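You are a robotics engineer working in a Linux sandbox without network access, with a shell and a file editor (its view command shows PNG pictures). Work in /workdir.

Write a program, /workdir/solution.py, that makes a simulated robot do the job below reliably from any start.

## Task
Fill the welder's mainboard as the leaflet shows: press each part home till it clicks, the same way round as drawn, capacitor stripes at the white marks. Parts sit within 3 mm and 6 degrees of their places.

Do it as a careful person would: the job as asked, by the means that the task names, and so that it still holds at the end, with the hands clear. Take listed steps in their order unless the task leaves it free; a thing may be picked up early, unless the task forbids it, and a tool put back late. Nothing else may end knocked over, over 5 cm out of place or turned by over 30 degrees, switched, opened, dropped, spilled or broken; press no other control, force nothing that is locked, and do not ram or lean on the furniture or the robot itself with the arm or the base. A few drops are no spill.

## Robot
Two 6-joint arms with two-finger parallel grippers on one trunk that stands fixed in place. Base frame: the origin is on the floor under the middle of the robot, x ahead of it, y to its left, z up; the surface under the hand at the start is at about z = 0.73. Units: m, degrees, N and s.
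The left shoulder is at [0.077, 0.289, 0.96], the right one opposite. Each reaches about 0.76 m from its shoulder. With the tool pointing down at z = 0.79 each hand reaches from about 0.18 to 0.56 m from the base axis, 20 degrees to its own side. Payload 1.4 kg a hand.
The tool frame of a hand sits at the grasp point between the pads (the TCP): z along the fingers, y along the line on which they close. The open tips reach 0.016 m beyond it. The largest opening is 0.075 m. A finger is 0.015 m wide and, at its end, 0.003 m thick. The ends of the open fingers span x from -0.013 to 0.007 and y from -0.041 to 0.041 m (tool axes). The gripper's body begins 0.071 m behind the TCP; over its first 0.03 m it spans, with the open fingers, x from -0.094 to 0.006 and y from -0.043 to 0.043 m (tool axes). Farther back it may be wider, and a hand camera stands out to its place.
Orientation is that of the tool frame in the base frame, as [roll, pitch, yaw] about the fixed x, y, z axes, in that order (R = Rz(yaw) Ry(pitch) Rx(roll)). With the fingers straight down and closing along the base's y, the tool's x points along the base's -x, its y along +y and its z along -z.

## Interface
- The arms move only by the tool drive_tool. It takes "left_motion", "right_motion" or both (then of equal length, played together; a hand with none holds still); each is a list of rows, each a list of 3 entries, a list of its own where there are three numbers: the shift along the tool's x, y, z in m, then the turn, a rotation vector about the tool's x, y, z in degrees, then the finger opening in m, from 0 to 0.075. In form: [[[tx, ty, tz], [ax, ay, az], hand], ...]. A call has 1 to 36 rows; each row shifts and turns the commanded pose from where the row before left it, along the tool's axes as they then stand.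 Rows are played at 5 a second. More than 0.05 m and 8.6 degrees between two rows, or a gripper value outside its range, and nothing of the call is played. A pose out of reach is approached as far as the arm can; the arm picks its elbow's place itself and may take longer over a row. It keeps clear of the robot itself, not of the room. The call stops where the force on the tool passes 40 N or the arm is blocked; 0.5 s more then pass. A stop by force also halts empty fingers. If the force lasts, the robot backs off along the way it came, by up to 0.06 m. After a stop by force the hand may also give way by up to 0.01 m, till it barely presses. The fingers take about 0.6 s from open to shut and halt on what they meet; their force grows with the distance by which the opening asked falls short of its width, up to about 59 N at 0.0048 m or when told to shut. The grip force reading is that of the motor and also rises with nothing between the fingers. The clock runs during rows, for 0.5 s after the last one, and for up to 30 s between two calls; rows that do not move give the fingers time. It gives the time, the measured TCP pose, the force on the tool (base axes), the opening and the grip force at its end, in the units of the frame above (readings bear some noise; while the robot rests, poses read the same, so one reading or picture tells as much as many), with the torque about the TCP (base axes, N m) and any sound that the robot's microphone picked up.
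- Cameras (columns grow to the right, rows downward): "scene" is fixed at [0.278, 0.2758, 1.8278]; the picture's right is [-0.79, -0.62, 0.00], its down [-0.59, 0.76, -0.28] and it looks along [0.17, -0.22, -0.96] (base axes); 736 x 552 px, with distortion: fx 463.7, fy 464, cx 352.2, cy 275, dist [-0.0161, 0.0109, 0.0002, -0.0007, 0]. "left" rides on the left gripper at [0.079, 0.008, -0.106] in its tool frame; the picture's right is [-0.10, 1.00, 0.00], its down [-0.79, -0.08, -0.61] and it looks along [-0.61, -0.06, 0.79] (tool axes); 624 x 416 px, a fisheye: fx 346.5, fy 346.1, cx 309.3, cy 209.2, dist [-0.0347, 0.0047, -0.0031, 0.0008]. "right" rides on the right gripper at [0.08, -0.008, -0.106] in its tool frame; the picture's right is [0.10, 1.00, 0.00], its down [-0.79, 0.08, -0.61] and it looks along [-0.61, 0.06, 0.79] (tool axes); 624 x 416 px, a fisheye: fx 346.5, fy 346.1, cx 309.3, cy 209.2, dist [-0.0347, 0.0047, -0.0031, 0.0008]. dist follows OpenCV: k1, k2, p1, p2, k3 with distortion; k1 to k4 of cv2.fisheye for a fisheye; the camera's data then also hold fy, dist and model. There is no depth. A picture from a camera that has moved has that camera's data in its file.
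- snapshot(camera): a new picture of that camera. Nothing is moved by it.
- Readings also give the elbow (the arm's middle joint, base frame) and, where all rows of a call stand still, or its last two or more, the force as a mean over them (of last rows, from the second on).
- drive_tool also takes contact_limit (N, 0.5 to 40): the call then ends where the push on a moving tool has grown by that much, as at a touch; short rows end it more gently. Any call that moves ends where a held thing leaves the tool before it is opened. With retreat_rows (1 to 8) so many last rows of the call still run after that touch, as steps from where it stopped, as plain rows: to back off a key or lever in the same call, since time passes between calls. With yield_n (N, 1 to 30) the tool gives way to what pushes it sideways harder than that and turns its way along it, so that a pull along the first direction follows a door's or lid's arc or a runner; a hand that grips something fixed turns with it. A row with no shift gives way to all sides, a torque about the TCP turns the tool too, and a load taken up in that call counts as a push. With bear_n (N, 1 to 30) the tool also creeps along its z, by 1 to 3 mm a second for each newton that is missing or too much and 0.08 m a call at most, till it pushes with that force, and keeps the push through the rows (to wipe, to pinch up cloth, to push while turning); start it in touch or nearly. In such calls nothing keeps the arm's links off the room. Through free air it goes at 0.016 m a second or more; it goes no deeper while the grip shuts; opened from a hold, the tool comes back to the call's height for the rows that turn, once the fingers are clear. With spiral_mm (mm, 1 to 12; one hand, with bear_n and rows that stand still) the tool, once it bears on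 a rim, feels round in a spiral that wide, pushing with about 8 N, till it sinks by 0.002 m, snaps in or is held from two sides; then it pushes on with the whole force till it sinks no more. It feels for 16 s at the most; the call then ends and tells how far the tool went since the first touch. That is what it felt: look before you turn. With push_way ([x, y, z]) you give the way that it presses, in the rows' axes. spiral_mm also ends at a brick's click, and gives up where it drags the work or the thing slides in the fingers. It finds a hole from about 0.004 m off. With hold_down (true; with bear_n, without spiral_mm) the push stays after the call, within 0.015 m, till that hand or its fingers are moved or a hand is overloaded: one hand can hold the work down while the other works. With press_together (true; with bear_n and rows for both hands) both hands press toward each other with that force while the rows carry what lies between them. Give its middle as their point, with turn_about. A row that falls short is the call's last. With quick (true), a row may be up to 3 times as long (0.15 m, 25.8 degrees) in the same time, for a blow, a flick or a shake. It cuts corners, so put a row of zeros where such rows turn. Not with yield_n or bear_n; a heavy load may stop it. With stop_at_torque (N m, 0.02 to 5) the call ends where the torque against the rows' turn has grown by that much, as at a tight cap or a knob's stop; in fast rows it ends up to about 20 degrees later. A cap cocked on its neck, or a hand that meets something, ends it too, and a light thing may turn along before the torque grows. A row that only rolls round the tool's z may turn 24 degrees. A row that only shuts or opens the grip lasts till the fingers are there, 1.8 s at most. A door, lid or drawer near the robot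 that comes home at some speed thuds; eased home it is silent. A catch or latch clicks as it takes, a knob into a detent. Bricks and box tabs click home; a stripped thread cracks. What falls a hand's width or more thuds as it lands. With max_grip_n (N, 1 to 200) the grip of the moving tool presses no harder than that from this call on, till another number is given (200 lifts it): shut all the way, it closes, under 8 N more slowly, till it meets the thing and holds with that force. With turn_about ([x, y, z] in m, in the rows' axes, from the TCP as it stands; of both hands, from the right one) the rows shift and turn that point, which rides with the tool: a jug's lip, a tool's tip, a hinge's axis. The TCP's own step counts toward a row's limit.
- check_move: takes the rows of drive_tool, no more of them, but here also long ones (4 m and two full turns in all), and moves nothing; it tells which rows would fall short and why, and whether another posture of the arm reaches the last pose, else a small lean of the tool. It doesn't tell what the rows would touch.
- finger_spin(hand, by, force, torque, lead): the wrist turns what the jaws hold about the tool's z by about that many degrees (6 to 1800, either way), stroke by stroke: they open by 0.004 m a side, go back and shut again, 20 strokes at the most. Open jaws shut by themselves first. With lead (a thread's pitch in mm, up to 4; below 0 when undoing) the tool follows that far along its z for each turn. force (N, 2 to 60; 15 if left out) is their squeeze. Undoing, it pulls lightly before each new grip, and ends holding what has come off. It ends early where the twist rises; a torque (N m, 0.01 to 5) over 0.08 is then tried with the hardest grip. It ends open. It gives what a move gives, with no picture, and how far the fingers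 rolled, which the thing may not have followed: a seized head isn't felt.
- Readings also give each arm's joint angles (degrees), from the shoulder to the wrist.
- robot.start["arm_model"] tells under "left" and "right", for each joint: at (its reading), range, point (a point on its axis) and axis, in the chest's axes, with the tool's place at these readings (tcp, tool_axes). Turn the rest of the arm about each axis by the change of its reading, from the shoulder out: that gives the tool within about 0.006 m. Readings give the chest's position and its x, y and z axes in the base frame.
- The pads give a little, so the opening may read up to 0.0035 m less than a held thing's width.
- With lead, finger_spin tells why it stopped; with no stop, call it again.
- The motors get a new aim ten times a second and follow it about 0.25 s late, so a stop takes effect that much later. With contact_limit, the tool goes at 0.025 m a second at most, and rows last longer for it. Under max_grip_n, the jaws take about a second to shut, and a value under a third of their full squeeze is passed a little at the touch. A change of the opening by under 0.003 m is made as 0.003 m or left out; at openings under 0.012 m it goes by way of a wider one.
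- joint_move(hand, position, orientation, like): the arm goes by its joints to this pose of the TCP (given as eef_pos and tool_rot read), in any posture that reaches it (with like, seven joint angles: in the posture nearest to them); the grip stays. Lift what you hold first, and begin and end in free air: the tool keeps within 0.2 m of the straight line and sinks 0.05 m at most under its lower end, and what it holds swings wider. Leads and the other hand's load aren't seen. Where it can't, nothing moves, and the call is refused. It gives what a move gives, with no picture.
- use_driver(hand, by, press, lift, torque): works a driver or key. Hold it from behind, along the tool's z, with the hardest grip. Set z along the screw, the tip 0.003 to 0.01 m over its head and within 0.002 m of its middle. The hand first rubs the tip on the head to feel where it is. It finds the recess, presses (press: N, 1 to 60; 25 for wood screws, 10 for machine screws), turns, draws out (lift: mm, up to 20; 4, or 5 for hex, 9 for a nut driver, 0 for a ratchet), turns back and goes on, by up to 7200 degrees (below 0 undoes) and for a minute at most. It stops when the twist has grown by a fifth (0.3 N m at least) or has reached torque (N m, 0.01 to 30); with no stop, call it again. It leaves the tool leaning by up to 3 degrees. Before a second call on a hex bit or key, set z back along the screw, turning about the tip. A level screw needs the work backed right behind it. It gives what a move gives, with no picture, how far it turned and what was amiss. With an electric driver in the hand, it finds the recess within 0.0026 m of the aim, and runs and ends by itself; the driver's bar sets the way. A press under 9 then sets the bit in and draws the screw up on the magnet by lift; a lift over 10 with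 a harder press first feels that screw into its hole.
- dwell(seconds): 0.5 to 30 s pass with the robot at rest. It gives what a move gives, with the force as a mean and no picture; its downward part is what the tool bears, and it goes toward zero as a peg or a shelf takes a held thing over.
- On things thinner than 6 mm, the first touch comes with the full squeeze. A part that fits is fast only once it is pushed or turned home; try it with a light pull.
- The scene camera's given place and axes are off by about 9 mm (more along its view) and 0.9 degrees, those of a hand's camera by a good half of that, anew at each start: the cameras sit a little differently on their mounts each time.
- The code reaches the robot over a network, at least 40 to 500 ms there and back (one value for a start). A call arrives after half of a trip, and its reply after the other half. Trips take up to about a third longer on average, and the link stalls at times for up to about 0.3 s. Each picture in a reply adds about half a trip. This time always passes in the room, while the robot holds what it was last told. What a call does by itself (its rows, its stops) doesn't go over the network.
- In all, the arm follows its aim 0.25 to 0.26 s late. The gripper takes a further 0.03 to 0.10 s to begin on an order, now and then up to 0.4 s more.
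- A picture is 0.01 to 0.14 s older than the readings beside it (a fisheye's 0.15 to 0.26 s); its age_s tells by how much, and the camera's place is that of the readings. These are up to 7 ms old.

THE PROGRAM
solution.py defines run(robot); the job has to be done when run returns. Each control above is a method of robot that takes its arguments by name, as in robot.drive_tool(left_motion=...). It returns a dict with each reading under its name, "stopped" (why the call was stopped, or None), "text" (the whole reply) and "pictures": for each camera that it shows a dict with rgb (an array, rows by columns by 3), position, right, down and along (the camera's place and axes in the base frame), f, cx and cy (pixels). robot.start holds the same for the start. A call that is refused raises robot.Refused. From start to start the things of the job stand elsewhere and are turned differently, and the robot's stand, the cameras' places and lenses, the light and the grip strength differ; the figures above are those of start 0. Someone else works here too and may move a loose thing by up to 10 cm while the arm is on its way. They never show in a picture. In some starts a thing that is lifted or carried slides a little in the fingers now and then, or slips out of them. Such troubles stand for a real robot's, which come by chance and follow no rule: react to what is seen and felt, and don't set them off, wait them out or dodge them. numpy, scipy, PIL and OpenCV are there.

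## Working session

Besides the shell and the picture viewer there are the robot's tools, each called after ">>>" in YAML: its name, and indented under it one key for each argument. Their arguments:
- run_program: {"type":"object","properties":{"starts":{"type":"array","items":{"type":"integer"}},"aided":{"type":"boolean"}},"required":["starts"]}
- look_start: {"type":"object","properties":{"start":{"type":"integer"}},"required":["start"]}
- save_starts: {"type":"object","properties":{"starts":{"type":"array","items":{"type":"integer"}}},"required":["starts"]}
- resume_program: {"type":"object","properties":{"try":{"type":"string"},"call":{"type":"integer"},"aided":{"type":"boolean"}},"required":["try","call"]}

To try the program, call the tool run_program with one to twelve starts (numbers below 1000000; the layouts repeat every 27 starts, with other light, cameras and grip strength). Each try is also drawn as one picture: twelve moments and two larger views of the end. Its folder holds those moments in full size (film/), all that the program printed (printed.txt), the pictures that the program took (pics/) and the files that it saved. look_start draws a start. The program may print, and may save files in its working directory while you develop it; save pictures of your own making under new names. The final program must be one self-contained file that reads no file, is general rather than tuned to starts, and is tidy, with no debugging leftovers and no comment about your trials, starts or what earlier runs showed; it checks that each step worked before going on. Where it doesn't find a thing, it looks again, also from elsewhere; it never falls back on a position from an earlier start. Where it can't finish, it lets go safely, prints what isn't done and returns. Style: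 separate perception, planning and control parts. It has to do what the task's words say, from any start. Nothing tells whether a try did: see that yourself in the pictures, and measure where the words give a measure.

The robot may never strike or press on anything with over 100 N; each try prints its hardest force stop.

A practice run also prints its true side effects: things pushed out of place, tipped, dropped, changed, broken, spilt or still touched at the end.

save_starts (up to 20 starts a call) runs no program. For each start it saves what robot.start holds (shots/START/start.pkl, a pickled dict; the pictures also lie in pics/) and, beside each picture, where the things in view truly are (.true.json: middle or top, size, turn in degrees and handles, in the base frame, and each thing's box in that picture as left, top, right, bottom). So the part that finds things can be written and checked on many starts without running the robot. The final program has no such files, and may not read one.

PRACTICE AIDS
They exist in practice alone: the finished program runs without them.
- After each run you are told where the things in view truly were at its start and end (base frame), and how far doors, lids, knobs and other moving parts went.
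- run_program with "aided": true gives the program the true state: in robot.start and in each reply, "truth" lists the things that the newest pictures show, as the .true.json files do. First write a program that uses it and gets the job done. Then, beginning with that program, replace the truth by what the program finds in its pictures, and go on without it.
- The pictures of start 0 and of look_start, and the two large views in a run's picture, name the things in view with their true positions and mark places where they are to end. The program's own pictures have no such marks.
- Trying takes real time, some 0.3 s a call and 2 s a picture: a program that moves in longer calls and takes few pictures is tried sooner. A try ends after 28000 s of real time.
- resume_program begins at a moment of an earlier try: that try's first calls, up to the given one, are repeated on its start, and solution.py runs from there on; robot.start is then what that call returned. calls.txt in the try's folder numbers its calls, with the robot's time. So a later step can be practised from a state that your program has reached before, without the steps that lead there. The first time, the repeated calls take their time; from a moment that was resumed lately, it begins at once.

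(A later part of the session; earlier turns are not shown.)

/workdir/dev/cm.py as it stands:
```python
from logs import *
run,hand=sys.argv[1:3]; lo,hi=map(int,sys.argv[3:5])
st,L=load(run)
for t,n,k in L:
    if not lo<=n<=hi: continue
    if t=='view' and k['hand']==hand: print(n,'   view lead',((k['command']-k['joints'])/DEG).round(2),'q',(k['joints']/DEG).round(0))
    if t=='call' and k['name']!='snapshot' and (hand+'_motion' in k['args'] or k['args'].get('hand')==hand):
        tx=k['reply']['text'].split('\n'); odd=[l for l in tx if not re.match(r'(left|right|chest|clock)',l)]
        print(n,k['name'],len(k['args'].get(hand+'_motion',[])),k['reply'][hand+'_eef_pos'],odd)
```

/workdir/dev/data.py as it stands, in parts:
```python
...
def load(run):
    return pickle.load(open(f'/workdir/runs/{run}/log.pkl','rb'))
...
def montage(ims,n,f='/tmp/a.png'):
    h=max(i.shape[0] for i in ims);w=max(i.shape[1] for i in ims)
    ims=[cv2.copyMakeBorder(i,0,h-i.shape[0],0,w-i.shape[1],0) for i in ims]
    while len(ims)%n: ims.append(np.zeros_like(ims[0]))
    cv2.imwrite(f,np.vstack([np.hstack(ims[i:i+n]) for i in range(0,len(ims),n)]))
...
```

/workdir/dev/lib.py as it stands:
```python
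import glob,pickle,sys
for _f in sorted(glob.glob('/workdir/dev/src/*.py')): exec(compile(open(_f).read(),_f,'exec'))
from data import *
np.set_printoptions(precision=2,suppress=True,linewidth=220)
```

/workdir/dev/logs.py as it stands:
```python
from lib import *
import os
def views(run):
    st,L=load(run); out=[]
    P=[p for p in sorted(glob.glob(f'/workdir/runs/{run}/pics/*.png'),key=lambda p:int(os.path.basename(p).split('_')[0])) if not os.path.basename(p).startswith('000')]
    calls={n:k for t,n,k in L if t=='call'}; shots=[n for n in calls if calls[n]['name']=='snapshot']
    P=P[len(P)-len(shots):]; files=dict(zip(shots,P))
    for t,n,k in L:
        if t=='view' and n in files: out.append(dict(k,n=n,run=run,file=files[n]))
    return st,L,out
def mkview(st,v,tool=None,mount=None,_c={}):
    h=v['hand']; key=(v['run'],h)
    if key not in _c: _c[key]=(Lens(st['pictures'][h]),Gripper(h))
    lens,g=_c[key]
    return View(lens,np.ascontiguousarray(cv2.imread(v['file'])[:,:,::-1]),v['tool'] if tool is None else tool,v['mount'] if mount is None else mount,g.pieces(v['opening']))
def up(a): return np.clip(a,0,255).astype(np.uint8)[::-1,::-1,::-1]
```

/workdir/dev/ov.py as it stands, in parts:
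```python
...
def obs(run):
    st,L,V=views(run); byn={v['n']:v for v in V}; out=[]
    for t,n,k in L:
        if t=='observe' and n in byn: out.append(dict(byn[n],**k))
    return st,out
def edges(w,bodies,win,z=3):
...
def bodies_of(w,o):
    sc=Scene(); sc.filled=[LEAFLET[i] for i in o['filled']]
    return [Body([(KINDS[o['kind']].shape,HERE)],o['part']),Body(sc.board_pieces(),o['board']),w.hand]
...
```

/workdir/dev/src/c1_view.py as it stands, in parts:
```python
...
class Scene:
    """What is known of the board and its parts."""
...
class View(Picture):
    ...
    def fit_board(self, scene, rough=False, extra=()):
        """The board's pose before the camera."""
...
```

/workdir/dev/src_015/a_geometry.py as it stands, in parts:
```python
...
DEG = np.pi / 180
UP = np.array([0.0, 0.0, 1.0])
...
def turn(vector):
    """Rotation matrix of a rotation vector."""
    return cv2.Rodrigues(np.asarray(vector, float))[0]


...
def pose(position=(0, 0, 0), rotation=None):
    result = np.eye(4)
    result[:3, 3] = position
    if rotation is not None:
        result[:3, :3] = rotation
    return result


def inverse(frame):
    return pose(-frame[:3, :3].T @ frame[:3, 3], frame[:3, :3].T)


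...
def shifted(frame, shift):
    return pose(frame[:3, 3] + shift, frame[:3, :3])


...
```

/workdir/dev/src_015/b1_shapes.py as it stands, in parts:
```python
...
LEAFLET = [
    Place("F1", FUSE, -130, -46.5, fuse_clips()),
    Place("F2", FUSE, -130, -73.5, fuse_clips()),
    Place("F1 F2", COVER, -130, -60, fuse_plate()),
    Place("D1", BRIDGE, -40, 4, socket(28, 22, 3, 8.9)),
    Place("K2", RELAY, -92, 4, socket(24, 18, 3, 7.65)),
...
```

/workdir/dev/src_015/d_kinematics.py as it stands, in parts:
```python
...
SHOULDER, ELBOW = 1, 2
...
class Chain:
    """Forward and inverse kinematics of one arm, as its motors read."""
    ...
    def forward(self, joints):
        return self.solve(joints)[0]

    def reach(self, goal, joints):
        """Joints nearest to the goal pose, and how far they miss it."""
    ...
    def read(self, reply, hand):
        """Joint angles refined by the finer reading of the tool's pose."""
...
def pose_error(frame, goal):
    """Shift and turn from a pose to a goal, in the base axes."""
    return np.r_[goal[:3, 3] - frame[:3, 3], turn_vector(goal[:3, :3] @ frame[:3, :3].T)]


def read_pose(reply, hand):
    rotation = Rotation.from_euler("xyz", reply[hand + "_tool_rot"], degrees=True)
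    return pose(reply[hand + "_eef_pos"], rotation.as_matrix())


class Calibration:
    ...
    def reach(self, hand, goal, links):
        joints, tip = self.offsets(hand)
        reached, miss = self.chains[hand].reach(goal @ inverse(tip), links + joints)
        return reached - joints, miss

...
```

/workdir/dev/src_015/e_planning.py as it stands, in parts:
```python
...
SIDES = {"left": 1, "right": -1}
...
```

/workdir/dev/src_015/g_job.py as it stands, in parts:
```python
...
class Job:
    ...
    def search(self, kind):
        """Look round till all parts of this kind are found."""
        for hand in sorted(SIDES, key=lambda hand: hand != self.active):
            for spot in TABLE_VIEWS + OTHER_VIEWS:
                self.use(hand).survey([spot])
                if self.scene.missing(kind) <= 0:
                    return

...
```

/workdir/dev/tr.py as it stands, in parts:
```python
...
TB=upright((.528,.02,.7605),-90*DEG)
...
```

```bash
cd /workdir/dev; export OMP_NUM_THREADS=1; cat > bl.py <<'E'
from logs import *
rows=[]
for run in sorted(glob.glob('../runs/015_*')):
    run=os.path.basename(run)
    if run.endswith('t8'): continue
    st,L=load(run); ch={h:Chain(st,h) for h in SIDES}; aim={h:read_pose(st,h) for h in SIDES}; q={h:ch[h].read(st,h) for h in SIDES}; last=st; clock=0
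    for t,n,k in L:
        if t!='call' or k['name']=='snapshot': continue
        r=k['reply']; a=k['args']
        if k['name']=='joint_move': aim[a['hand']]=pose(a['position'],Rotation.from_euler('xyz',a['orientation'],degrees=True).as_matrix())
        if k['name']=='drive_tool':
            h='left' if 'left_motion' in a else 'right'; P=[aim[h]]
            for s,w,o in a[h+'_motion']: P.append(P[-1]@pose(s,turn(np.radians(w))))
            aim[h]=P[-1]; m=read_pose(last,h); q0=ch[h].read(last,h)
            d=[np.linalg.norm(p[:3,3]-m[:3,3])*1e3 for p in P]
            if d[-1]>90 and np.linalg.norm(read_pose(r,h)[:3,3]-m[:3,3])<.02:
                lead=(ch[h].reach(P[-1],q0)[0]-q0)/DEG
                row=re.search(r'row (\d+)',r['stopped'] or ''); 
                rows.append((lead[1],d[-1],run[4:],n,lead.round(1),np.round(d[1:]).astype(int),('B' if 'blocked' in r['stopped'] else 'F')+row[1] if r['stopped'] else '-', 'snap' in r['text'],round(r['clock']-last['clock'],2)))
            if r['stopped']: aim={h:read_pose(r,h) for h in SIDES}
        last=r
pickle.dump(rows,open('/tmp/bl.pkl','wb'))
for r in sorted(rows,key=lambda r:r[1]):
    if r[6]!='-' or r[1]>135 or r[0]>9.8: print(*r[2:])
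E
python3 bl.py | cut -c1-150
```

```text
start15 124 [-1.2 13.4 -2.9  2.9 -1.4 -1.2] [88 90 90 90 90 90 90] - False 2.0
start9 52 [ 0.   9.   4.7 -2.4  0.9  0. ] [74 80 84 88 92 96 96] F7 True 2.5
start13 57 [-1.3 13.4 -3.1  6.5 -2.  -1.1] [105 105 104 102 101 100 100] - False 2.0
start16 100 [-1.2 10.4 -1.7 14.2 -4.6 -0.6] [116 115 113 110 108 106 106] - False 2.1
start10 79 [-1.4 12.4 -1.5 12.3 -3.5 -0.9] [117 117 116 115 114 113 113] - False 2.1
start15 267 [-1.  12.5 -3.3 13.4 -2.6 -0.1] [127 127 124 122 120 118 118] - True 1.9
start10 182 [-1.2 13.3 -4.  13.5 -2.9 -0.4] [129 128 126 125 123 121 121] - True 2.1
start14 194 [ 0.   9.9  5.3  3.4 -0.4 -0. ] [ 99 107 113 118 123 128 128] - True 2.4
start14 166 [-0.   9.9  5.4  2.7 -0.8  0.1] [103 111 115 120 124 128 128] - True 2.4
start12 193 [-0.1  9.9  5.9  3.2 -0.5 -0. ] [100 108 113 119 124 129 129] - True 2.1
start13 399 [-1.4 15.4 -8.5 15.  -6.3 -0. ] [137 137 135 134 132 131 131] - False 2.0
start6 213 [-0.   9.9  5.6  3.9 -0.5  0.1] [101 110 115 120 126 131 131] - True 2.3
start13 221 [-0.   9.9  5.5  3.1 -0.6  0. ] [104 112 117 122 127 132 132] - True 1.9
start7 180 [-0.1  9.9  5.5  3.2 -0.6 -0. ] [104 112 117 122 127 132 132] - True 2.0
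start5 814 [ 0.   8.8  5.   5.9 -1.2  0. ] [ 88 101 109 118 127 135 135] - True 2.3
start10 480 [ 0.   9.   5.1  5.2 -1.9 -0. ] [ 86  99 108 117 126 135 135] - True 2.0
start16 783 [ 0.1  8.9  5.2  5.8 -0.9 -0.1] [ 89 102 111 119 128 136 136] - True 2.0
start13 675 [-0.   8.5  5.2  6.1 -0.4 -0. ] [ 89 101 110 119 128 137 137] - True 2.0
start12 467 [ 0.1  7.9  4.4 10.8 -3.3  0. ] [ 92 103 111 120 128 137 137] - False 2.0
start7 487 [-1.  14.2 -6.2 16.4 -3.7  0.4] [145 145 143 141 139 137 137] - True 2.1
start16 403 [-0.1  8.9  4.9  5.9 -3.4  0.1] [ 87 100 109 119 128 137 137] - True 2.1
start12 164 [ 0.   9.9  5.8  5.5 -1.1 -0.1] [112 120 125 129 134 138 138] - True 2.0
start6 747 [ 0.1  8.8  5.4  6.2 -1.  -0.1] [ 90 103 112 121 130 138 138] - True 2.3
start15 449 [-0.   9.   5.   7.  -2.9 -0.1] [ 89 101 111 120 130 139 139] B7 True 2.5
start15 733 [ 0.1  8.7  5.2  6.1 -0.3 -0.1] [ 91 104 113 122 131 139 139] - True 1.9
start9 162 [ 0.   9.9  5.8  5.6 -1.  -0. ] [110 118 124 129 135 140 140] - True 2.2
start14 519 [-0.2  7.9  4.5 11.1 -2.9 -0. ] [ 87 100 110 120 130 140 140] - False 2.2
start12 422 [ 0.1  8.   4.3 11.7 -3.2 -0.1] [ 94 106 114 123 132 140 140] - False 2.1
start16 220 [ 0.1  9.9  5.9  5.8 -1.   0.1] [109 118 123 129 135 141 141] - True 2.1
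start14 538 [-0.1  7.8  4.6 11.4 -2.4 -0.2] [ 87 100 110 120 131 141 141] - False 2.3
start5 783 [ 0.1  8.9  5.1  6.6 -0.2 -0.2] [ 92 105 114 123 132 141 141] - True 2.4
start12 447 [ 0.1  7.9  4.2 12.  -3.4 -0.1] [ 95 106 115 124 132 141 141] - False 2.0
start10 321 [-0.1  8.8  4.5  8.2 -5.1 -0.3] [ 99 109 117 125 133 141 141] - False 2.1
start6 186 [-0.1  9.9  5.5  6.1 -1.4  0.1] [111 119 125 130 136 141 141] - True 2.3
start15 266 [ 0.1  9.6  5.8  6.5 -1.   0. ] [109 118 124 130 135 141 141] - False 2.0
start10 212 [ 0.1  7.7  4.6 11.4 -2.3  0.1] [ 93 105 114 123 132 141 141] - False 2.1
start5 161 [-0.   9.9  5.7  5.9 -0.9  0.1] [111 119 125 131 136 142 142] - True 2.4
start6 301 [ 0.2  8.6  4.9  8.  -5.3  0.1] [100 110 118 126 134 142 142] - False 2.3
start15 238 [ 0.1  9.9  5.8  5.3 -1.6  0.2] [112 120 126 131 137 142 142] - True 2.0
start7 485 [ 0.2  8.9  5.2  6.4 -1.6  0. ] [ 97 109 117 126 134 142 142] - False 2.0
start10 181 [-0.   9.9  5.7  6.3 -0.9 -0.1] [112 121 126 132 137 143 143] - False 2.0
start10 757 [ 0.1  9.2  5.3  6.3 -0.4  0. ] [ 94 107 116 125 134 143 143] - True 2.1
start5 418 [ 0.   9.3  5.3  6.5 -3.2  0.1] [ 93 106 116 125 135 144 144] - True 2.3
start6 325 [ 0.1  8.9  4.9  7.9 -5.2  0. ] [102 113 121 129 137 145 145] - False 2.3
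start11 757 [ 0.2  8.9  5.1  7.3 -2.1  0.1] [ 94 107 117 126 135 145 145] - True 2.0
start6 345 [ 0.2  8.9  4.9  7.8 -5.2  0.1] [102 113 121 129 137 145 145] - False 2.2
start6 578 [ 0.1  8.9  4.8  8.1 -1.7 -0. ] [ 97 109 118 127 136 145 145] - False 2.3
start14 321 [ 0.1  8.8  4.8  8.6 -5.7 -0. ] [102 113 121 129 137 145 145] - False 2.3
start14 278 [ 0.1  8.8  4.8  8.7 -5.6 -0. ] [103 113 122 130 138 146 146] - False 2.4
start13 398 [-0.   9.9  5.6  4.7 -3.7  0.3] [125 132 136 139 143 147 147] - False 2.0
start16 754 [ 0.1  8.9  5.4  7.6 -1.7 -0.1] [ 96 109 119 128 137 147 147] - True 2.1
start9 728 [ 0.1  8.9  5.5  7.5 -2.1  0.2] [ 97 110 119 129 138 147 147] - True 2.2
start14 299 [ 0.1  8.9  4.8  8.9 -5.7  0. ] [104 115 123 131 139 147 147] - False 2.3
start16 542 [ 0.2  9.3  4.7  8.3 -2.4  0. ] [ 99 112 121 130 139 148 148] - True 2.1
start6 717 [ 0.1  8.9  5.4  7.8 -2.1 -0. ] [ 98 111 120 130 139 149 149] B7 True 2.8
start14 640 [ 0.1  9.   5.   8.3 -2.7  0.2] [100 113 122 131 140 149 149] - True 2.4
start5 608 [ 0.1  9.3  5.3  8.  -2.1  0. ] [101 114 123 132 141 150 150] - False 2.4
start9 581 [ 0.1  9.2  5.   8.4 -2.3  0.1] [102 114 123 132 141 150 150] B7 True 2.7
start13 560 [ 0.2  9.4  5.   7.1 -2.9  0.3] [102 115 124 133 142 150 150] - True 2.0
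start11 625 [ 0.1  9.1  5.4  7.8 -2.6  0.2] [102 115 124 133 142 150 150] - False 1.9
start11 601 [ 0.2  9.1  5.5  7.8 -2.4  0.1] [102 115 124 133 142 151 151] - False 1.9
start10 641 [ 0.2  9.4  4.9  7.9 -2.2  0. ] [102 115 124 133 142 151 151] B7 True 2.6
start10 609 [ 0.1  9.3  5.1  8.7 -2.1  0. ] [103 116 125 134 143 152 152] B7 True 2.6
start5 295 [ 0.2  9.   4.8 10.  -6.3 -0. ] [107 118 126 135 144 152 152] - False 2.4
start5 275 [ 0.2  8.9  4.8 10.2 -6.2 -0. ] [107 118 126 135 144 152 152] B7 False 2.9
start11 665 [ 0.1  8.9  5.7  7.9 -2.4  0. ] [104 116 125 134 143 152 152] B7 True 2.4
start10 590 [ 0.1  9.3  5.2  8.7 -2.   0. ] [103 116 125 134 143 152 152] B7 False 2.6
start14 606 [ 0.   8.8  5.6  8.6 -2.3  0. ] [103 116 125 134 143 152 152] - False 2.4
start13 530 [ 0.1  9.1  5.3  8.1 -2.1  0.1] [104 116 125 135 144 152 152] - False 2.0
start10 343 [ 0.3  8.7  5.8  9.  -5.1 -0.2] [109 121 129 137 145 153 153] B7 False 2.5
start7 516 [ 0.2  9.   5.4  7.7 -2.5  0.1] [105 118 127 136 145 154 154] - True 2.1
start13 640 [ 0.1  8.8  5.5  8.5 -0.9 -0.1] [101 115 125 135 145 154 154] B7 True 2.5
start5 316 [ 0.2  9.2  4.8 10.4 -6.2  0. ] [109 120 129 137 146 154 154] - False 2.4
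start16 574 [ 0.1  9.3  5.1  8.4 -3.3  0.1] [105 118 127 136 146 155 155] - True 2.1
start9 758 [ 0.2  8.7  5.1 10.6  0.3 -0.1] [101 114 125 135 145 155 155] B7 True 2.6
start14 823 [ 0.1  8.9  5.3 10.  -1.7 -0. ] [102 116 126 136 146 156 156] B7 True 2.8
start13 400 [ 2.6 -1.2 27.7 -9.1  0.2  0.7] [106 114 124 134 145 156 156] B7 True 2.4
start5 754 [ 0.2  9.   5.4  8.9 -1.1 -0.1] [103 116 126 136 146 156 156] B7 True 2.9
start9 631 [ 0.1  9.   5.3  9.  -3.2  0.1] [106 119 128 138 147 157 157] B7 True 2.7
start15 608 [ 0.2  9.4  5.1  9.2 -3.3  0.2] [106 119 128 138 147 157 157] B7 True 2.5
start16 384 [ 0.   8.9  4.9 11.  -4.5 -0.1] [ 99 113 124 135 146 157 157] B7 False 2.5
start7 486 [-0.1  9.9  5.7  7.1 -1.6  0. ] [137 144 147 150 154 157 157] - False 2.1
start14 689 [ 0.1  9.1  5.   9.5 -3.3  0.1] [106 119 129 138 148 157 157] B7 True 2.8
start7 775 [ 0.   8.7  5.4 10.  -2.1 -0. ] [104 118 128 138 149 159 159] B7 True 2.6
start5 609 [-0.   9.9  5.6  8.5 -2.1  0. ] [144 149 152 154 156 159 159] B7 True 2.8
start5 567 [ 0.1  9.3  5.3 10.1 -2.8  0.1] [108 121 130 140 150 159 159] B7 False 2.9
start5 548 [ 0.1  9.1  5.6 10.1 -2.9  0.1] [108 121 131 140 150 159 159] B7 False 2.9
start15 706 [ 0.1  9.2  5.6  8.6 -1.1 -0.1] [106 120 130 140 149 159 159] B7 True 2.5
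start5 530 [ 0.1  9.2  5.5 10.1 -2.9  0.2] [108 122 131 141 150 160 160] B7 False 2.9
start6 346 [ 0.1  9.9  5.4  8.8 -6.   0.1] [139 146 149 153 156 160 160] B7 False 2.8
start10 729 [ 0.3  9.3  5.6  8.7 -1.2  0. ] [106 120 130 140 150 160 160] B7 True 2.5
start7 556 [-0.  14.3 -2.1 13.2 -1.8  0.6] [ 12  11  44  83 121 160 160] F7 False 2.8
start6 579 [-0.   9.9  5.3  9.1 -1.8 -0. ] [140 146 150 153 157 160 160] B7 True 2.8
start9 696 [ 0.1  8.9  5.5  9.8 -2.9 -0. ] [105 119 129 140 150 160 160] B7 True 2.7
start6 326 [ 0.1  9.9  5.4  8.9 -6.1  0.1] [139 145 149 153 157 160 160] B7 False 2.8
start15 586 [ 0.2  9.6  5.4  9.5 -3.5  0.2] [111 124 134 143 153 162 162] B7 False 2.4
start11 626 [-0.1  9.9  5.9  8.5 -2.7  0.2] [144 150 153 156 159 162 162] F7 True 2.5
start11 602 [ 0.   9.9  5.8  8.6 -2.6  0.1] [144 151 154 157 159 162 162] B7 False 2.5
start14 322 [-0.   9.9  5.3  9.8 -6.7  0. ] [140 147 151 155 159 163 163] B7 False 2.9
start12 615 [ 0.1  9.1  5.1 10.4 -3.2 -0.1] [110 123 133 143 153 163 163] B7 True 2.5
start6 302 [ 0.   9.9  5.6  9.4 -6.3  0.1] [137 144 149 154 158 163 163] B7 False 2.8
start14 300 [-0.   9.9  5.3 10.1 -6.6  0. ] [142 148 152 156 160 164 164] B7 False 2.8
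start13 531 [ 0.   9.9  5.7  8.9 -2.2  0.1] [146 152 155 158 161 164 164] B7 True 2.4
start14 279 [ 0.1  9.9  5.5 10.1 -6.6 -0. ] [141 148 152 156 160 164 164] B7 False 2.7
start6 688 [ 0.3  9.3  5.5 10.  -2.8 -0.2] [109 123 134 144 155 165 165] B7 True 2.8
start16 728 [ 0.2  9.5  5.7  9.4 -3.2 -0.1] [110 125 135 145 155 165 165] B7 True 2.6
start5 317 [ 0.   9.9  5.2 11.2 -7.   0. ] [149 155 157 160 163 166 166] B7 False 2.9
start16 697 [-0.4 10.9  2.  12.6 -2.3 -0.7] [109 123 134 145 156 166 166] B7 True 2.5
start5 723 [ 0.2  8.7  5.8 10.7 -2.  -0.2] [110 123 134 145 156 167 167] B7 True 2.9
start7 646 [ 0.1 10.2  3.3 11.5  0.1 -0.1] [110 124 135 146 156 167 167] B7 True 2.6
start11 697 [ 0.2  9.1  5.2 10.5  0.1 -0.1] [109 123 134 145 156 167 167] B7 True 2.5
start5 296 [ 0.1  9.9  5.3 11.2 -7.2  0. ] [147 153 157 160 164 167 167] B7 False 2.9
start10 693 [ 0.3  8.7  6.  10.6 -0.4 -0. ] [111 125 136 147 158 169 169] B7 True 2.5
start10 322 [-0.5 10.6  5.5 10.3 -6.4 -0.3] [136 145 151 157 164 170 170] B7 False 2.5
start14 607 [-0.   9.9  6.2  9.8 -2.5  0. ] [146 153 157 161 166 170 170] B7 False 2.8
start13 611 [ 0.1  8.6  6.2 10.2 -1.8 -0.1] [112 126 137 148 159 170 170] B7 True 2.4
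start12 468 [-0.1  9.8  5.5 14.2 -4.2  0.1] [131 141 149 156 163 170 170] B7 False 2.6
start14 520 [ 0.   9.8  5.6 14.4 -3.9  0.1] [134 143 151 158 166 173 173] B7 False 2.9
start6 659 [ 0.3  9.1  6.2 10.7 -0.  -0.3] [115 129 141 152 162 173 173] B7 True 2.8
start14 539 [ 0.   9.7  5.7 14.8 -3.3 -0.1] [135 144 152 159 167 174 174] B7 False 2.9
start12 423 [ 0.1  9.8  5.4 15.3 -4.4 -0. ] [134 144 152 160 167 174 174] B7 False 2.5
start9 665 [ 0.1  9.8  5.5 10.7  0.5 -0.2] [117 131 142 153 164 175 175] B7 True 2.9
start12 448 [ 0.   9.8  5.4 15.6 -4.6  0. ] [135 145 153 161 168 176 176] B7 False 2.6
start10 213 [ 0.1  9.6  5.8 14.9 -2.9  0.1] [136 146 153 161 169 176 176] B7 True 2.5
start12 676 [ 0.1  9.9  5.5 11.1 -1.7 -0.2] [119 134 145 156 167 178 178] B7 True 2.6
start14 734 [ 0.3  9.1  6.5 11.2 -0.1 -0.3] [120 135 146 157 168 178 178] B7 True 2.8
start7 565 [-27.2 -64.2 120.5 -62.7 -13.3 -26. ] [ 36  15  21  38  66 101 140 178 214 246 270 286 286] B13 False 3.8
```

```bash
cd /workdir/dev; export OMP_NUM_THREADS=1; cat > ov2.py <<'E'
from tr import *
ims=[]
for a in sys.argv[1:]:
    s,n=a.split(':'); st,O=obs(s); o=min(O,key=lambda o:abs(o['n']-int(n))); w=mkview(st,o); print(o['n']); ims.append(edges(w,bodies_of(w,o),w.whole,1)[1])
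montage(ims,3)
E
python3 ov2.py 015_start7:531 015_start7:533 015_start7:535 015_start7:537 015_start15:659 015_start12:710
```

```text
531
533
535
537
659
710
```

View /tmp/a.png

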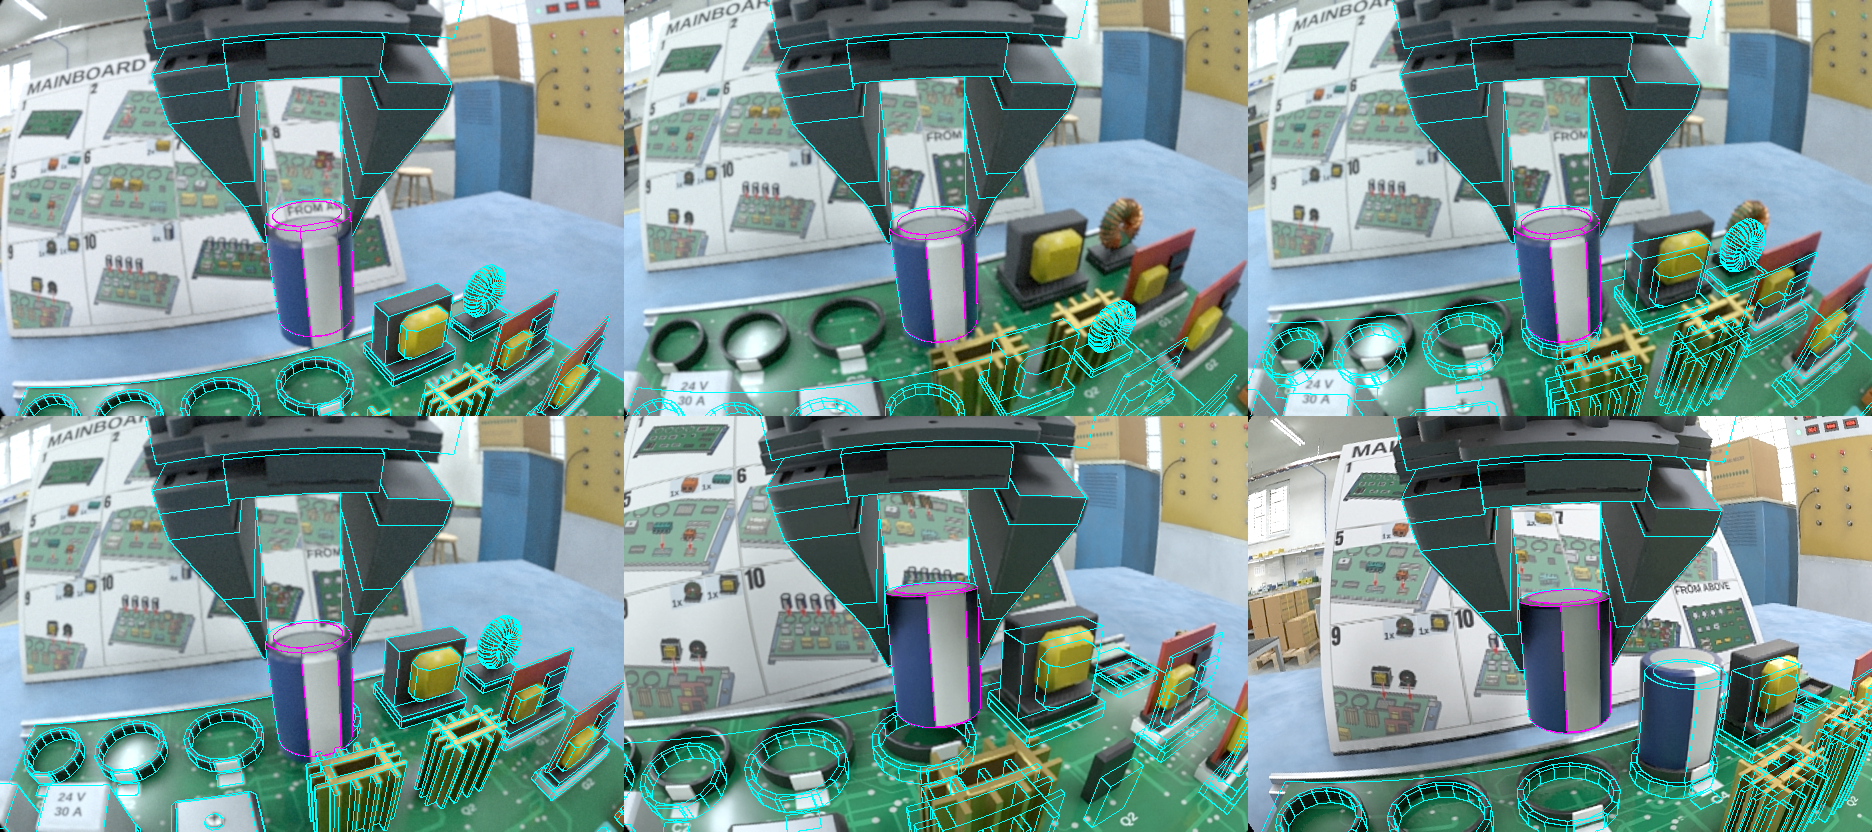

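```bash
cd /workdir/dev; export OMP_NUM_THREADS=1; cat > bl2.py <<'E'
from logs import *
import collections
C=collections.Counter(); D=[]
for run in sorted(glob.glob('../runs/01*')):
    run=os.path.basename(run)
    try: st,L=load(run)
    except Exception as e: continue
    last=st
    M={}
    for h in SIDES:
        d=st['pictures'][h]; M[h]=inverse(pose(d['position'],np.array([d['right'],d['down'],d['along']]).T))@read_pose(st,h)
    for e in L:
        if len(e)!=3: break
        t,n,k=e
        if t!='call': continue
        r=k['reply']; a=k['args']
        if k['name']=='snapshot':
            h=a['camera']
            if h in SIDES and run[:3]=='015':
                d=r['pictures'][h]; T=pose(d['position'],np.array([d['right'],d['down'],d['along']]).T)@M[h]
                D.append((np.linalg.norm(T[:3,3]-read_pose(last,h)[:3,3])*1e3,run,n,d.get('age_s')))
            continue
        last=r
        if r.get('stopped') and 'blocked' in r['stopped'] and k['name']=='drive_tool':
            rows=a.get('left_motion') or a.get('right_motion'); m=re.search(r'row (\d+)',r['stopped'])
            C[(run[:3],m and int(m[1]),len(rows),'bear_n' in a)]+=1
for k,v in sorted(C.items(),key=str): print(k,v)
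d=np.array([x[0] for x in D]); print(len(d),np.percentile(d,[50,90,99,99.9]))
for x in sorted(D,key=lambda x:-x[0])[:25]: print(x)
E
python3 bl2.py
```

```text
('010', 3, 5, False) 7
('010', 4, 5, False) 11
('010', 5, 5, False) 21
('010', 6, 6, False) 1
('010', 8, 8, False) 1
('010', 9, 9, False) 9
('011', 1, 12, False) 1
('011', 1, 19, False) 1
('011', 1, 4, False) 6
('011', 1, 8, False) 1
('011', 18, 18, False) 1
('011', 20, 20, False) 1
('011', 3, 13, False) 1
('011', 6, 6, False) 1
('011', 7, 7, False) 15
('011', 9, 35, False) 1
('013', 10, 12, False) 1
('013', 11, 14, False) 1
('013', 12, 12, False) 1
('013', 13, 23, False) 1
('013', 17, 17, False) 1
('013', 17, 27, False) 1
('013', 26, 26, False) 1
('013', 3, 3, False) 22
('013', 36, 36, False) 1
('013', 4, 14, False) 1
('013', 4, 4, False) 1
('013', 5, 5, False) 2
('013', 6, 10, False) 8
('013', 6, 11, False) 1
('013', 6, 13, False) 1
('013', 6, 6, False) 2
('013', 6, 8, False) 3
('013', 6, 9, False) 16
('013', 7, 10, False) 20
('013', 7, 11, False) 16
('013', 7, 14, False) 1
('013', 7, 31, False) 1
('013', 7, 7, False) 24
('013', 7, 8, False) 5
('013', 7, 9, False) 8
('013', 8, 10, False) 5
('013', 8, 11, False) 4
('013', 8, 12, False) 4
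('013', 8, 8, False) 7
('013', 8, 9, False) 3
('013', 9, 12, False) 2
('013', 9, 13, False) 2
('013', 9, 9, False) 3
('014', 11, 15, True) 1
('014', 15, 20, True) 1
('014', 2, 2, False) 3
('014', 3, 3, False) 3
('014', 4, 4, False) 2
('014', 6, 15, True) 1
('015', 10, 10, False) 1
('015', 13, 13, False) 2
('015', 7, 7, False) 60
2641 [0.47 0.92 3.5  7.56]
(np.float64(26.3419186568262), '015_start7', 715, 0.182)
(np.float64(21.54490552695661), '015_start15', 660, 0.191)
(np.float64(8.17406280561321), '015_start16', 679, 0.228)
(np.float64(7.22008019718772), '015_start7', 557, 0.176)
(np.float64(6.821092694258225), '015_start7', 547, 0.183)
(np.float64(6.684571964843539), '015_start7', 537, 0.161)
(np.float64(6.268666634326579), '015_start8', 316, 0.185)
(np.float64(6.202882405189109), '015_start7', 543, 0.157)
(np.float64(6.013743094182585), '015_start12', 788, 0.205)
(np.float64(5.970651097697571), '015_start12', 803, 0.191)
(np.float64(5.838935959733161), '015_start7', 714, 0.181)
(np.float64(5.599432451285296), '015_start8', 227, 0.189)
(np.float64(5.397962960372941), '015_start8', 212, 0.167)
(np.float64(4.9566356540379575), '015_start7', 570, 0.157)
(np.float64(4.6581401227681845), '015_start7', 535, 0.163)
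(np.float64(4.616473847738072), '015_start12', 707, 0.196)
(np.float64(4.591271323179857), '015_start7', 589, 0.157)
(np.float64(4.428414233634127), '015_start7', 598, 0.213)
(np.float64(4.266999583535267), '015_start13', 591, 0.221)
(np.float64(4.066676636003158), '015_start7', 679, 0.212)
(np.float64(4.032887827491762), '015_start12', 785, 0.181)
(np.float64(3.9806486764056372), '015_start7', 824, 0.175)
(np.float64(3.833578662904746), '015_start12', 516, 0.184)
(np.float64(3.7945201708524983), '015_start7', 348, 0.226)
(np.float64(3.767943554874168), '015_start12', 855, 0.197)
```

```bash
cd /workdir/dev; export OMP_NUM_THREADS=1; python3 cm.py 015_start7 left 519 540 | cut -c1-200; python3 - <<'E'
from tr import *
st,L=load('015_start7')
for t,n,k in L:
    if t=='call' and 529<=n<=537:
        r=k['reply']
        if k['name']=='snapshot': d=r['pictures']['left']; print(n,d['position'],d['right'],d['age_s'],[ (o['centre'],o['tilt']) for o in r['truth'] if 'capac' in o['name'] and o['centre'][2]>.77])
        else: print(n,r['clock'],r['left_eef_pos'],r['left_tool_rot'],r['left_force'],r['left_joint angles'])
    if t=='view' and 529<=n<=537: print('  view',k['tool'][:3,3])
    if t=='observe' and 529<=n<=537: print('  sboard',k['sboard'][:3,3], 'cam',(k['sboard']@inverse(k['board']))[:3,3])
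E
```

```text
521 drive_tool 15 [0.5732, 0.4537, 0.8227] []
522    view lead [ 0.25  1.41  1.5  -1.44 -0.68 -0.71] q [-19.  54.  63.  42.  73. -41.]
523 drive_tool 13 [0.5687, 0.4529, 0.8091] []
524    view lead [-0.41 -2.43  1.16 -1.32 -1.01  0.53] q [-23.  46.  86.  16.  62. -38.]
525 drive_tool 7 [0.5699, 0.4541, 0.7788] []
526    view lead [-0.39  1.73  0.96 -1.31 -0.47  0.35] q [-23.  50.  87.  11.  61. -38.]
527 drive_tool 4 [0.5694, 0.456, 0.7729] []
528 drive_tool 2 [0.5695, 0.4562, 0.7731] []
529 drive_tool 12 [0.5635, 0.4525, 0.8707] []
530 drive_tool 17 [0.5878, -0.0071, 0.8741] []
531    view lead [ 0.19  0.95 -0.41  0.28  1.19  0.95] q [31. 55. 54. 30. 99. 15.]
532 drive_tool 8 [0.6067, -0.0126, 0.8826] []
533    view lead [-0.52  2.94  0.88  3.66 -0.9   0.88] q [30. 70. 23. 50. 98. 20.]
534 drive_tool 16 [0.5909, -0.0018, 0.8404] []
535    view lead [-0.45  2.11  0.32  1.45 -0.69  0.73] q [30. 72. 26. 51. 97. 20.]
536 drive_tool 4 [0.5856, 0.0012, 0.8269] ['stops so far: 1, the hardest at 40 N', 'stopped in row 4 (left hand): the force on the tool passed its limit at 40 N (the readings are from after the stop);
537    view lead [0. 0. 0. 0. 0. 0.] q [30. 74. 24. 53. 98. 20.]
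538 drive_tool 8 [0.5742, 0.0074, 0.8796] ['stops so far: 1, the hardest at 40 N']
539 joint_move 0 [0.5736, 0.0086, 0.877] ['stops so far: 1, the hardest at 40 N']
529 984.6 [0.5635, 0.4525, 0.8707] [178.2, 41.4, 155.3] [-0.3, -0.3, -4.9] [-22.6, 39.5, 0.0, 82.0, 26.4, 62.3, -38.5]
530 988.7 [0.5878, -0.0071, 0.8741] [-175.4, 40.7, 168.8] [-12.7, 9.0, -1.3] [31.4, 55.3, 0.0, 54.3, 30.3, 98.6, 15.4]
531 [0.46 0.03 0.9 ] [0.32 0.95 0.  ] 0.183 [([0.591, 0.001, 0.83], 2)]
  view [ 0.57 -0.    0.86]
  sboard [0.51 0.02 0.75] cam [0.45 0.04 0.89]
532 992.5 [0.6067, -0.0126, 0.8826] [-172.4, 37.7, 174.6] [-7.8, 3.2, 3.3] [30.5, 70.0, 0.0, 22.6, 49.7, 97.9, 19.8]
533 [0.48 0.02 0.91] [ 0.25  0.97 -0.04] 0.171 [([0.577, 0.009, 0.794], 8)]
  view [ 0.59 -0.01  0.86]
  sboard [0.51 0.02 0.75] cam [0.47 0.03 0.91]
534 996.9 [0.5909, -0.0018, 0.8404] [-175.1, 31.5, 173.3] [-10.2, 5.0, 2.1] [30.2, 72.0, 0.0, 25.6, 51.3, 97.4, 20.1]
535 [0.47 0.03 0.89] [ 0.24  0.97 -0.02] 0.163 [([0.578, 0.01, 0.795], 8)]
  view [0.58 0.   0.82]
  sboard [0.51 0.02 0.75] cam [0.45 0.04 0.88]
536 999.3 [0.5856, 0.0012, 0.8269] [-176.3, 29.4, 173.0] [6.9, -3.6, 0.9] [30.3, 74.0, 0.0, 24.0, 53.2, 97.7, 20.3]
537 [0.46 0.03 0.88] [ 0.24  0.97 -0.  ] 0.161 [([0.577, 0.011, 0.795], 8)]
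  view [0.57 0.   0.81]
  sboard [0.51 0.02 0.75] cam [0.45 0.04 0.88]
```

```bash
cd /workdir/dev; export OMP_NUM_THREADS=1; cat > jt.py <<'E'
from tr import *
run=sys.argv[1]; lo,hi=map(int,sys.argv[2:4]); st,O=obs(run); ch={h:Chain(st,h) for h in SIDES}
np.set_printoptions(precision=1,suppress=True,linewidth=220)
for o in O:
    if not lo<=o['n']<=hi: continue
    w=mkview(st,o); sc=Scene(); sc.filled=[LEAFLET[i] for i in o['filled']]; best=None
    for dz in (0,.02,.04):
        sc.board=shifted(o['sboard'],UP*dz); f=w.fit_board(sc,rough=True)
        if best is None or f.likeness>best.likeness: best=f
        if best.likeness>.6: break
    T=TB@inverse(best.frame)@o['mount']; c=ch[o['hand']]; c.limits[0,ELBOW]=0; q,miss=c.reach(T,o['joints'])
    print(o['n'],o['hand'],round(best.likeness,2),'q',o['joints']/DEG,'true-read',(q-o['joints'])/DEG,round(miss*1e3,1),pose_error(c.forward(o['joints']),T)*np.repeat([1e3,1/DEG],3))
E
python3 jt.py 015_start7 60 200 | awk 'NR%3==0'; python3 jt.py 015_start7 525 560;  python3 jt.py 015_start7 628 645
```

```text
72 left 0.78 q [19.7 42.  89.6 36.8 91.7 21.7] true-read [ 0.3  1.4 -2.8  3.5  1.7 -2.4] 0.0 [-0.6  4.6  0.7  2.7  1.4 -2.3]
89 left 0.79 q [19.3 40.3 88.7 39.7 91.1 22.1] true-read [ 0.4  1.4 -2.8  3.5  1.9 -2.3] 0.0 [-0.4  5.   0.8  2.9  1.3 -2.3]
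114 left 0.77 q [ 23.4  34.1 102.4  21.7  99.9  23.7] true-read [-0.   1.3 -2.2  3.   1.8 -2.7] 0.0 [ 0.3  7.8 -1.3  3.5  1.3 -1.9]
139 left 0.8 q [28.1 52.4 56.5 51.1 97.6 29.4] true-read [-0.1  2.7 -4.6  4.2  1.7 -2.9] 0.0 [ 1.2  8.5 -3.2  3.6  1.2 -2.1]
149 left 0.79 q [24.5 62.2 51.9 49.9 89.2 27.7] true-read [ 0.4  2.9 -5.2  4.7  1.5 -2.6] 0.0 [-2.   3.9 -3.8  2.9  1.3 -2.5]
169 left 0.76 q [19.8 56.4 60.9 47.8 87.9 24.4] true-read [ 0.3  2.5 -4.7  4.5  1.8 -2.7] 0.0 [-0.4  5.1 -1.7  3.   1.3 -2.5]
198 left 0.78 q [14.2 51.1 67.6 46.1 86.7 18.2] true-read [ 0.3  2.4 -4.2  4.   1.4 -2.4] 0.0 [-0.2  3.  -2.3  2.4  1.5 -2.3]
531 left 0.82 q [31.4 55.3 54.3 30.3 98.6 15.4] true-read [-0.2  4.1 -6.8  5.7  1.5 -3.1] 0.0 [ 3.7  7.6 -9.7  4.4  1.4 -1.3]
533 left 0.32 q [30.5 70.  22.6 49.7 97.9 19.8] true-read [ 1.3  3.9  5.  -4.1 -0.2 -3.9] 0.0 [-14.3  -5.9 -65.    4.5   3.5  -4.6]
535 left 0.76 q [30.2 72.  25.6 51.3 97.4 20.1] true-read [ 0.1  1.9 -2.1  3.8  1.8 -2.9] 0.0 [ -7.8  11.8 -12.1   4.5   1.9  -1.8]
537 left 0.75 q [30.3 74.  24.  53.2 97.7 20.3] true-read [ 0.  -2.5  4.4 -0.9  1.6 -2.9] 0.0 [-3.3  9.3  1.5  3.1 -0.2 -1.8]
541 left 0.78 q [30.2 65.3 30.  55.6 97.7 20.3] true-read [ 0.1  5.  -8.7  6.6  1.7 -2.8] 0.0 [-2.8  8.5 -8.9  4.1  1.4 -1.8]
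543 left 0.74 q [30.2 72.  22.1 54.5 97.2 19.8] true-read [ 0.1 -3.5 11.5 -2.5  1.9 -2.7] 0.0 [-18.6  18.  -27.4   5.6   3.6  -1.6]
545 left 0.74 q [30.6 73.4 23.2 54.  98.2 20.1] true-read [-0.3 -0.9  2.8  1.   1.5 -3. ] 0.0 [-6.6 14.7 -8.   4.1  1.6 -1.7]
547 left 0.73 q [30.4 75.1 24.9 53.9 98.4 20.2] true-read [-0.1 -4.9  7.3 -2.6  1.9 -2.8] 0.0 [-1.4 10.7 11.1  2.7 -1.2 -1.5]
551 left 0.76 q [30.3 65.3 25.7 62.  98.9 20.1] true-read [-0.1  1.2 -1.1  2.5  1.7 -2.8] 0.0 [-4.4 11.1 -8.4  3.9  1.3 -1.7]
553 left 0.73 q [30.3 74.1 23.  53.8 97.6 18.9] true-read [-0.  -3.7  8.9 -2.6  1.8 -2.7] 0.0 [ -9.2  14.1 -10.    4.    1.2  -1.5]
555 left 0.72 q [30.3 71.9 27.1 52.1 98.5 19.7] true-read [-0.   0.7  0.3  1.9  1.6 -2.9] 0.0 [ -6.3  12.  -11.1   4.1   1.5  -1.7]
557 left 0.73 q [30.4 76.2 21.7 55.2 98.5 19.9] true-read [-0.1 -6.2 11.1 -4.5  1.8 -2.8] 0.0 [-4.  11.9  5.8  2.9 -0.7 -1.5]
630 left 0.79 q [29.1 54.8 56.4 28.5 87.7  2.4] true-read [-0.2  3.6 -6.   5.2  1.2 -3. ] 0.0 [ 3.8  7.4 -9.5  3.8  1.1 -1.3]
632 left 0.75 q [27.8 62.  50.2 31.9 85.5  3.6] true-read [ 0.1  3.3 -5.7  5.   1.6 -2.9] 0.0 [ 1.5  6.2 -7.7  3.8  0.7 -1.6]
634 left 0.69 q [28.2 63.4 50.3 30.7 84.8  2.6] true-read [-0.3  2.4 -4.   3.8  1.5 -2.8] 0.0 [ 2.6 10.2 -7.6  3.5  0.5 -1.1]
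643 left 0.68 q [27.3 70.2 38.1 37.7 83.8  3.1] true-read [ 0.2  3.6 -6.5  5.5  1.2 -2.7] 0.0 [-2.   5.  -7.2  3.3  0.9 -1.8]
```

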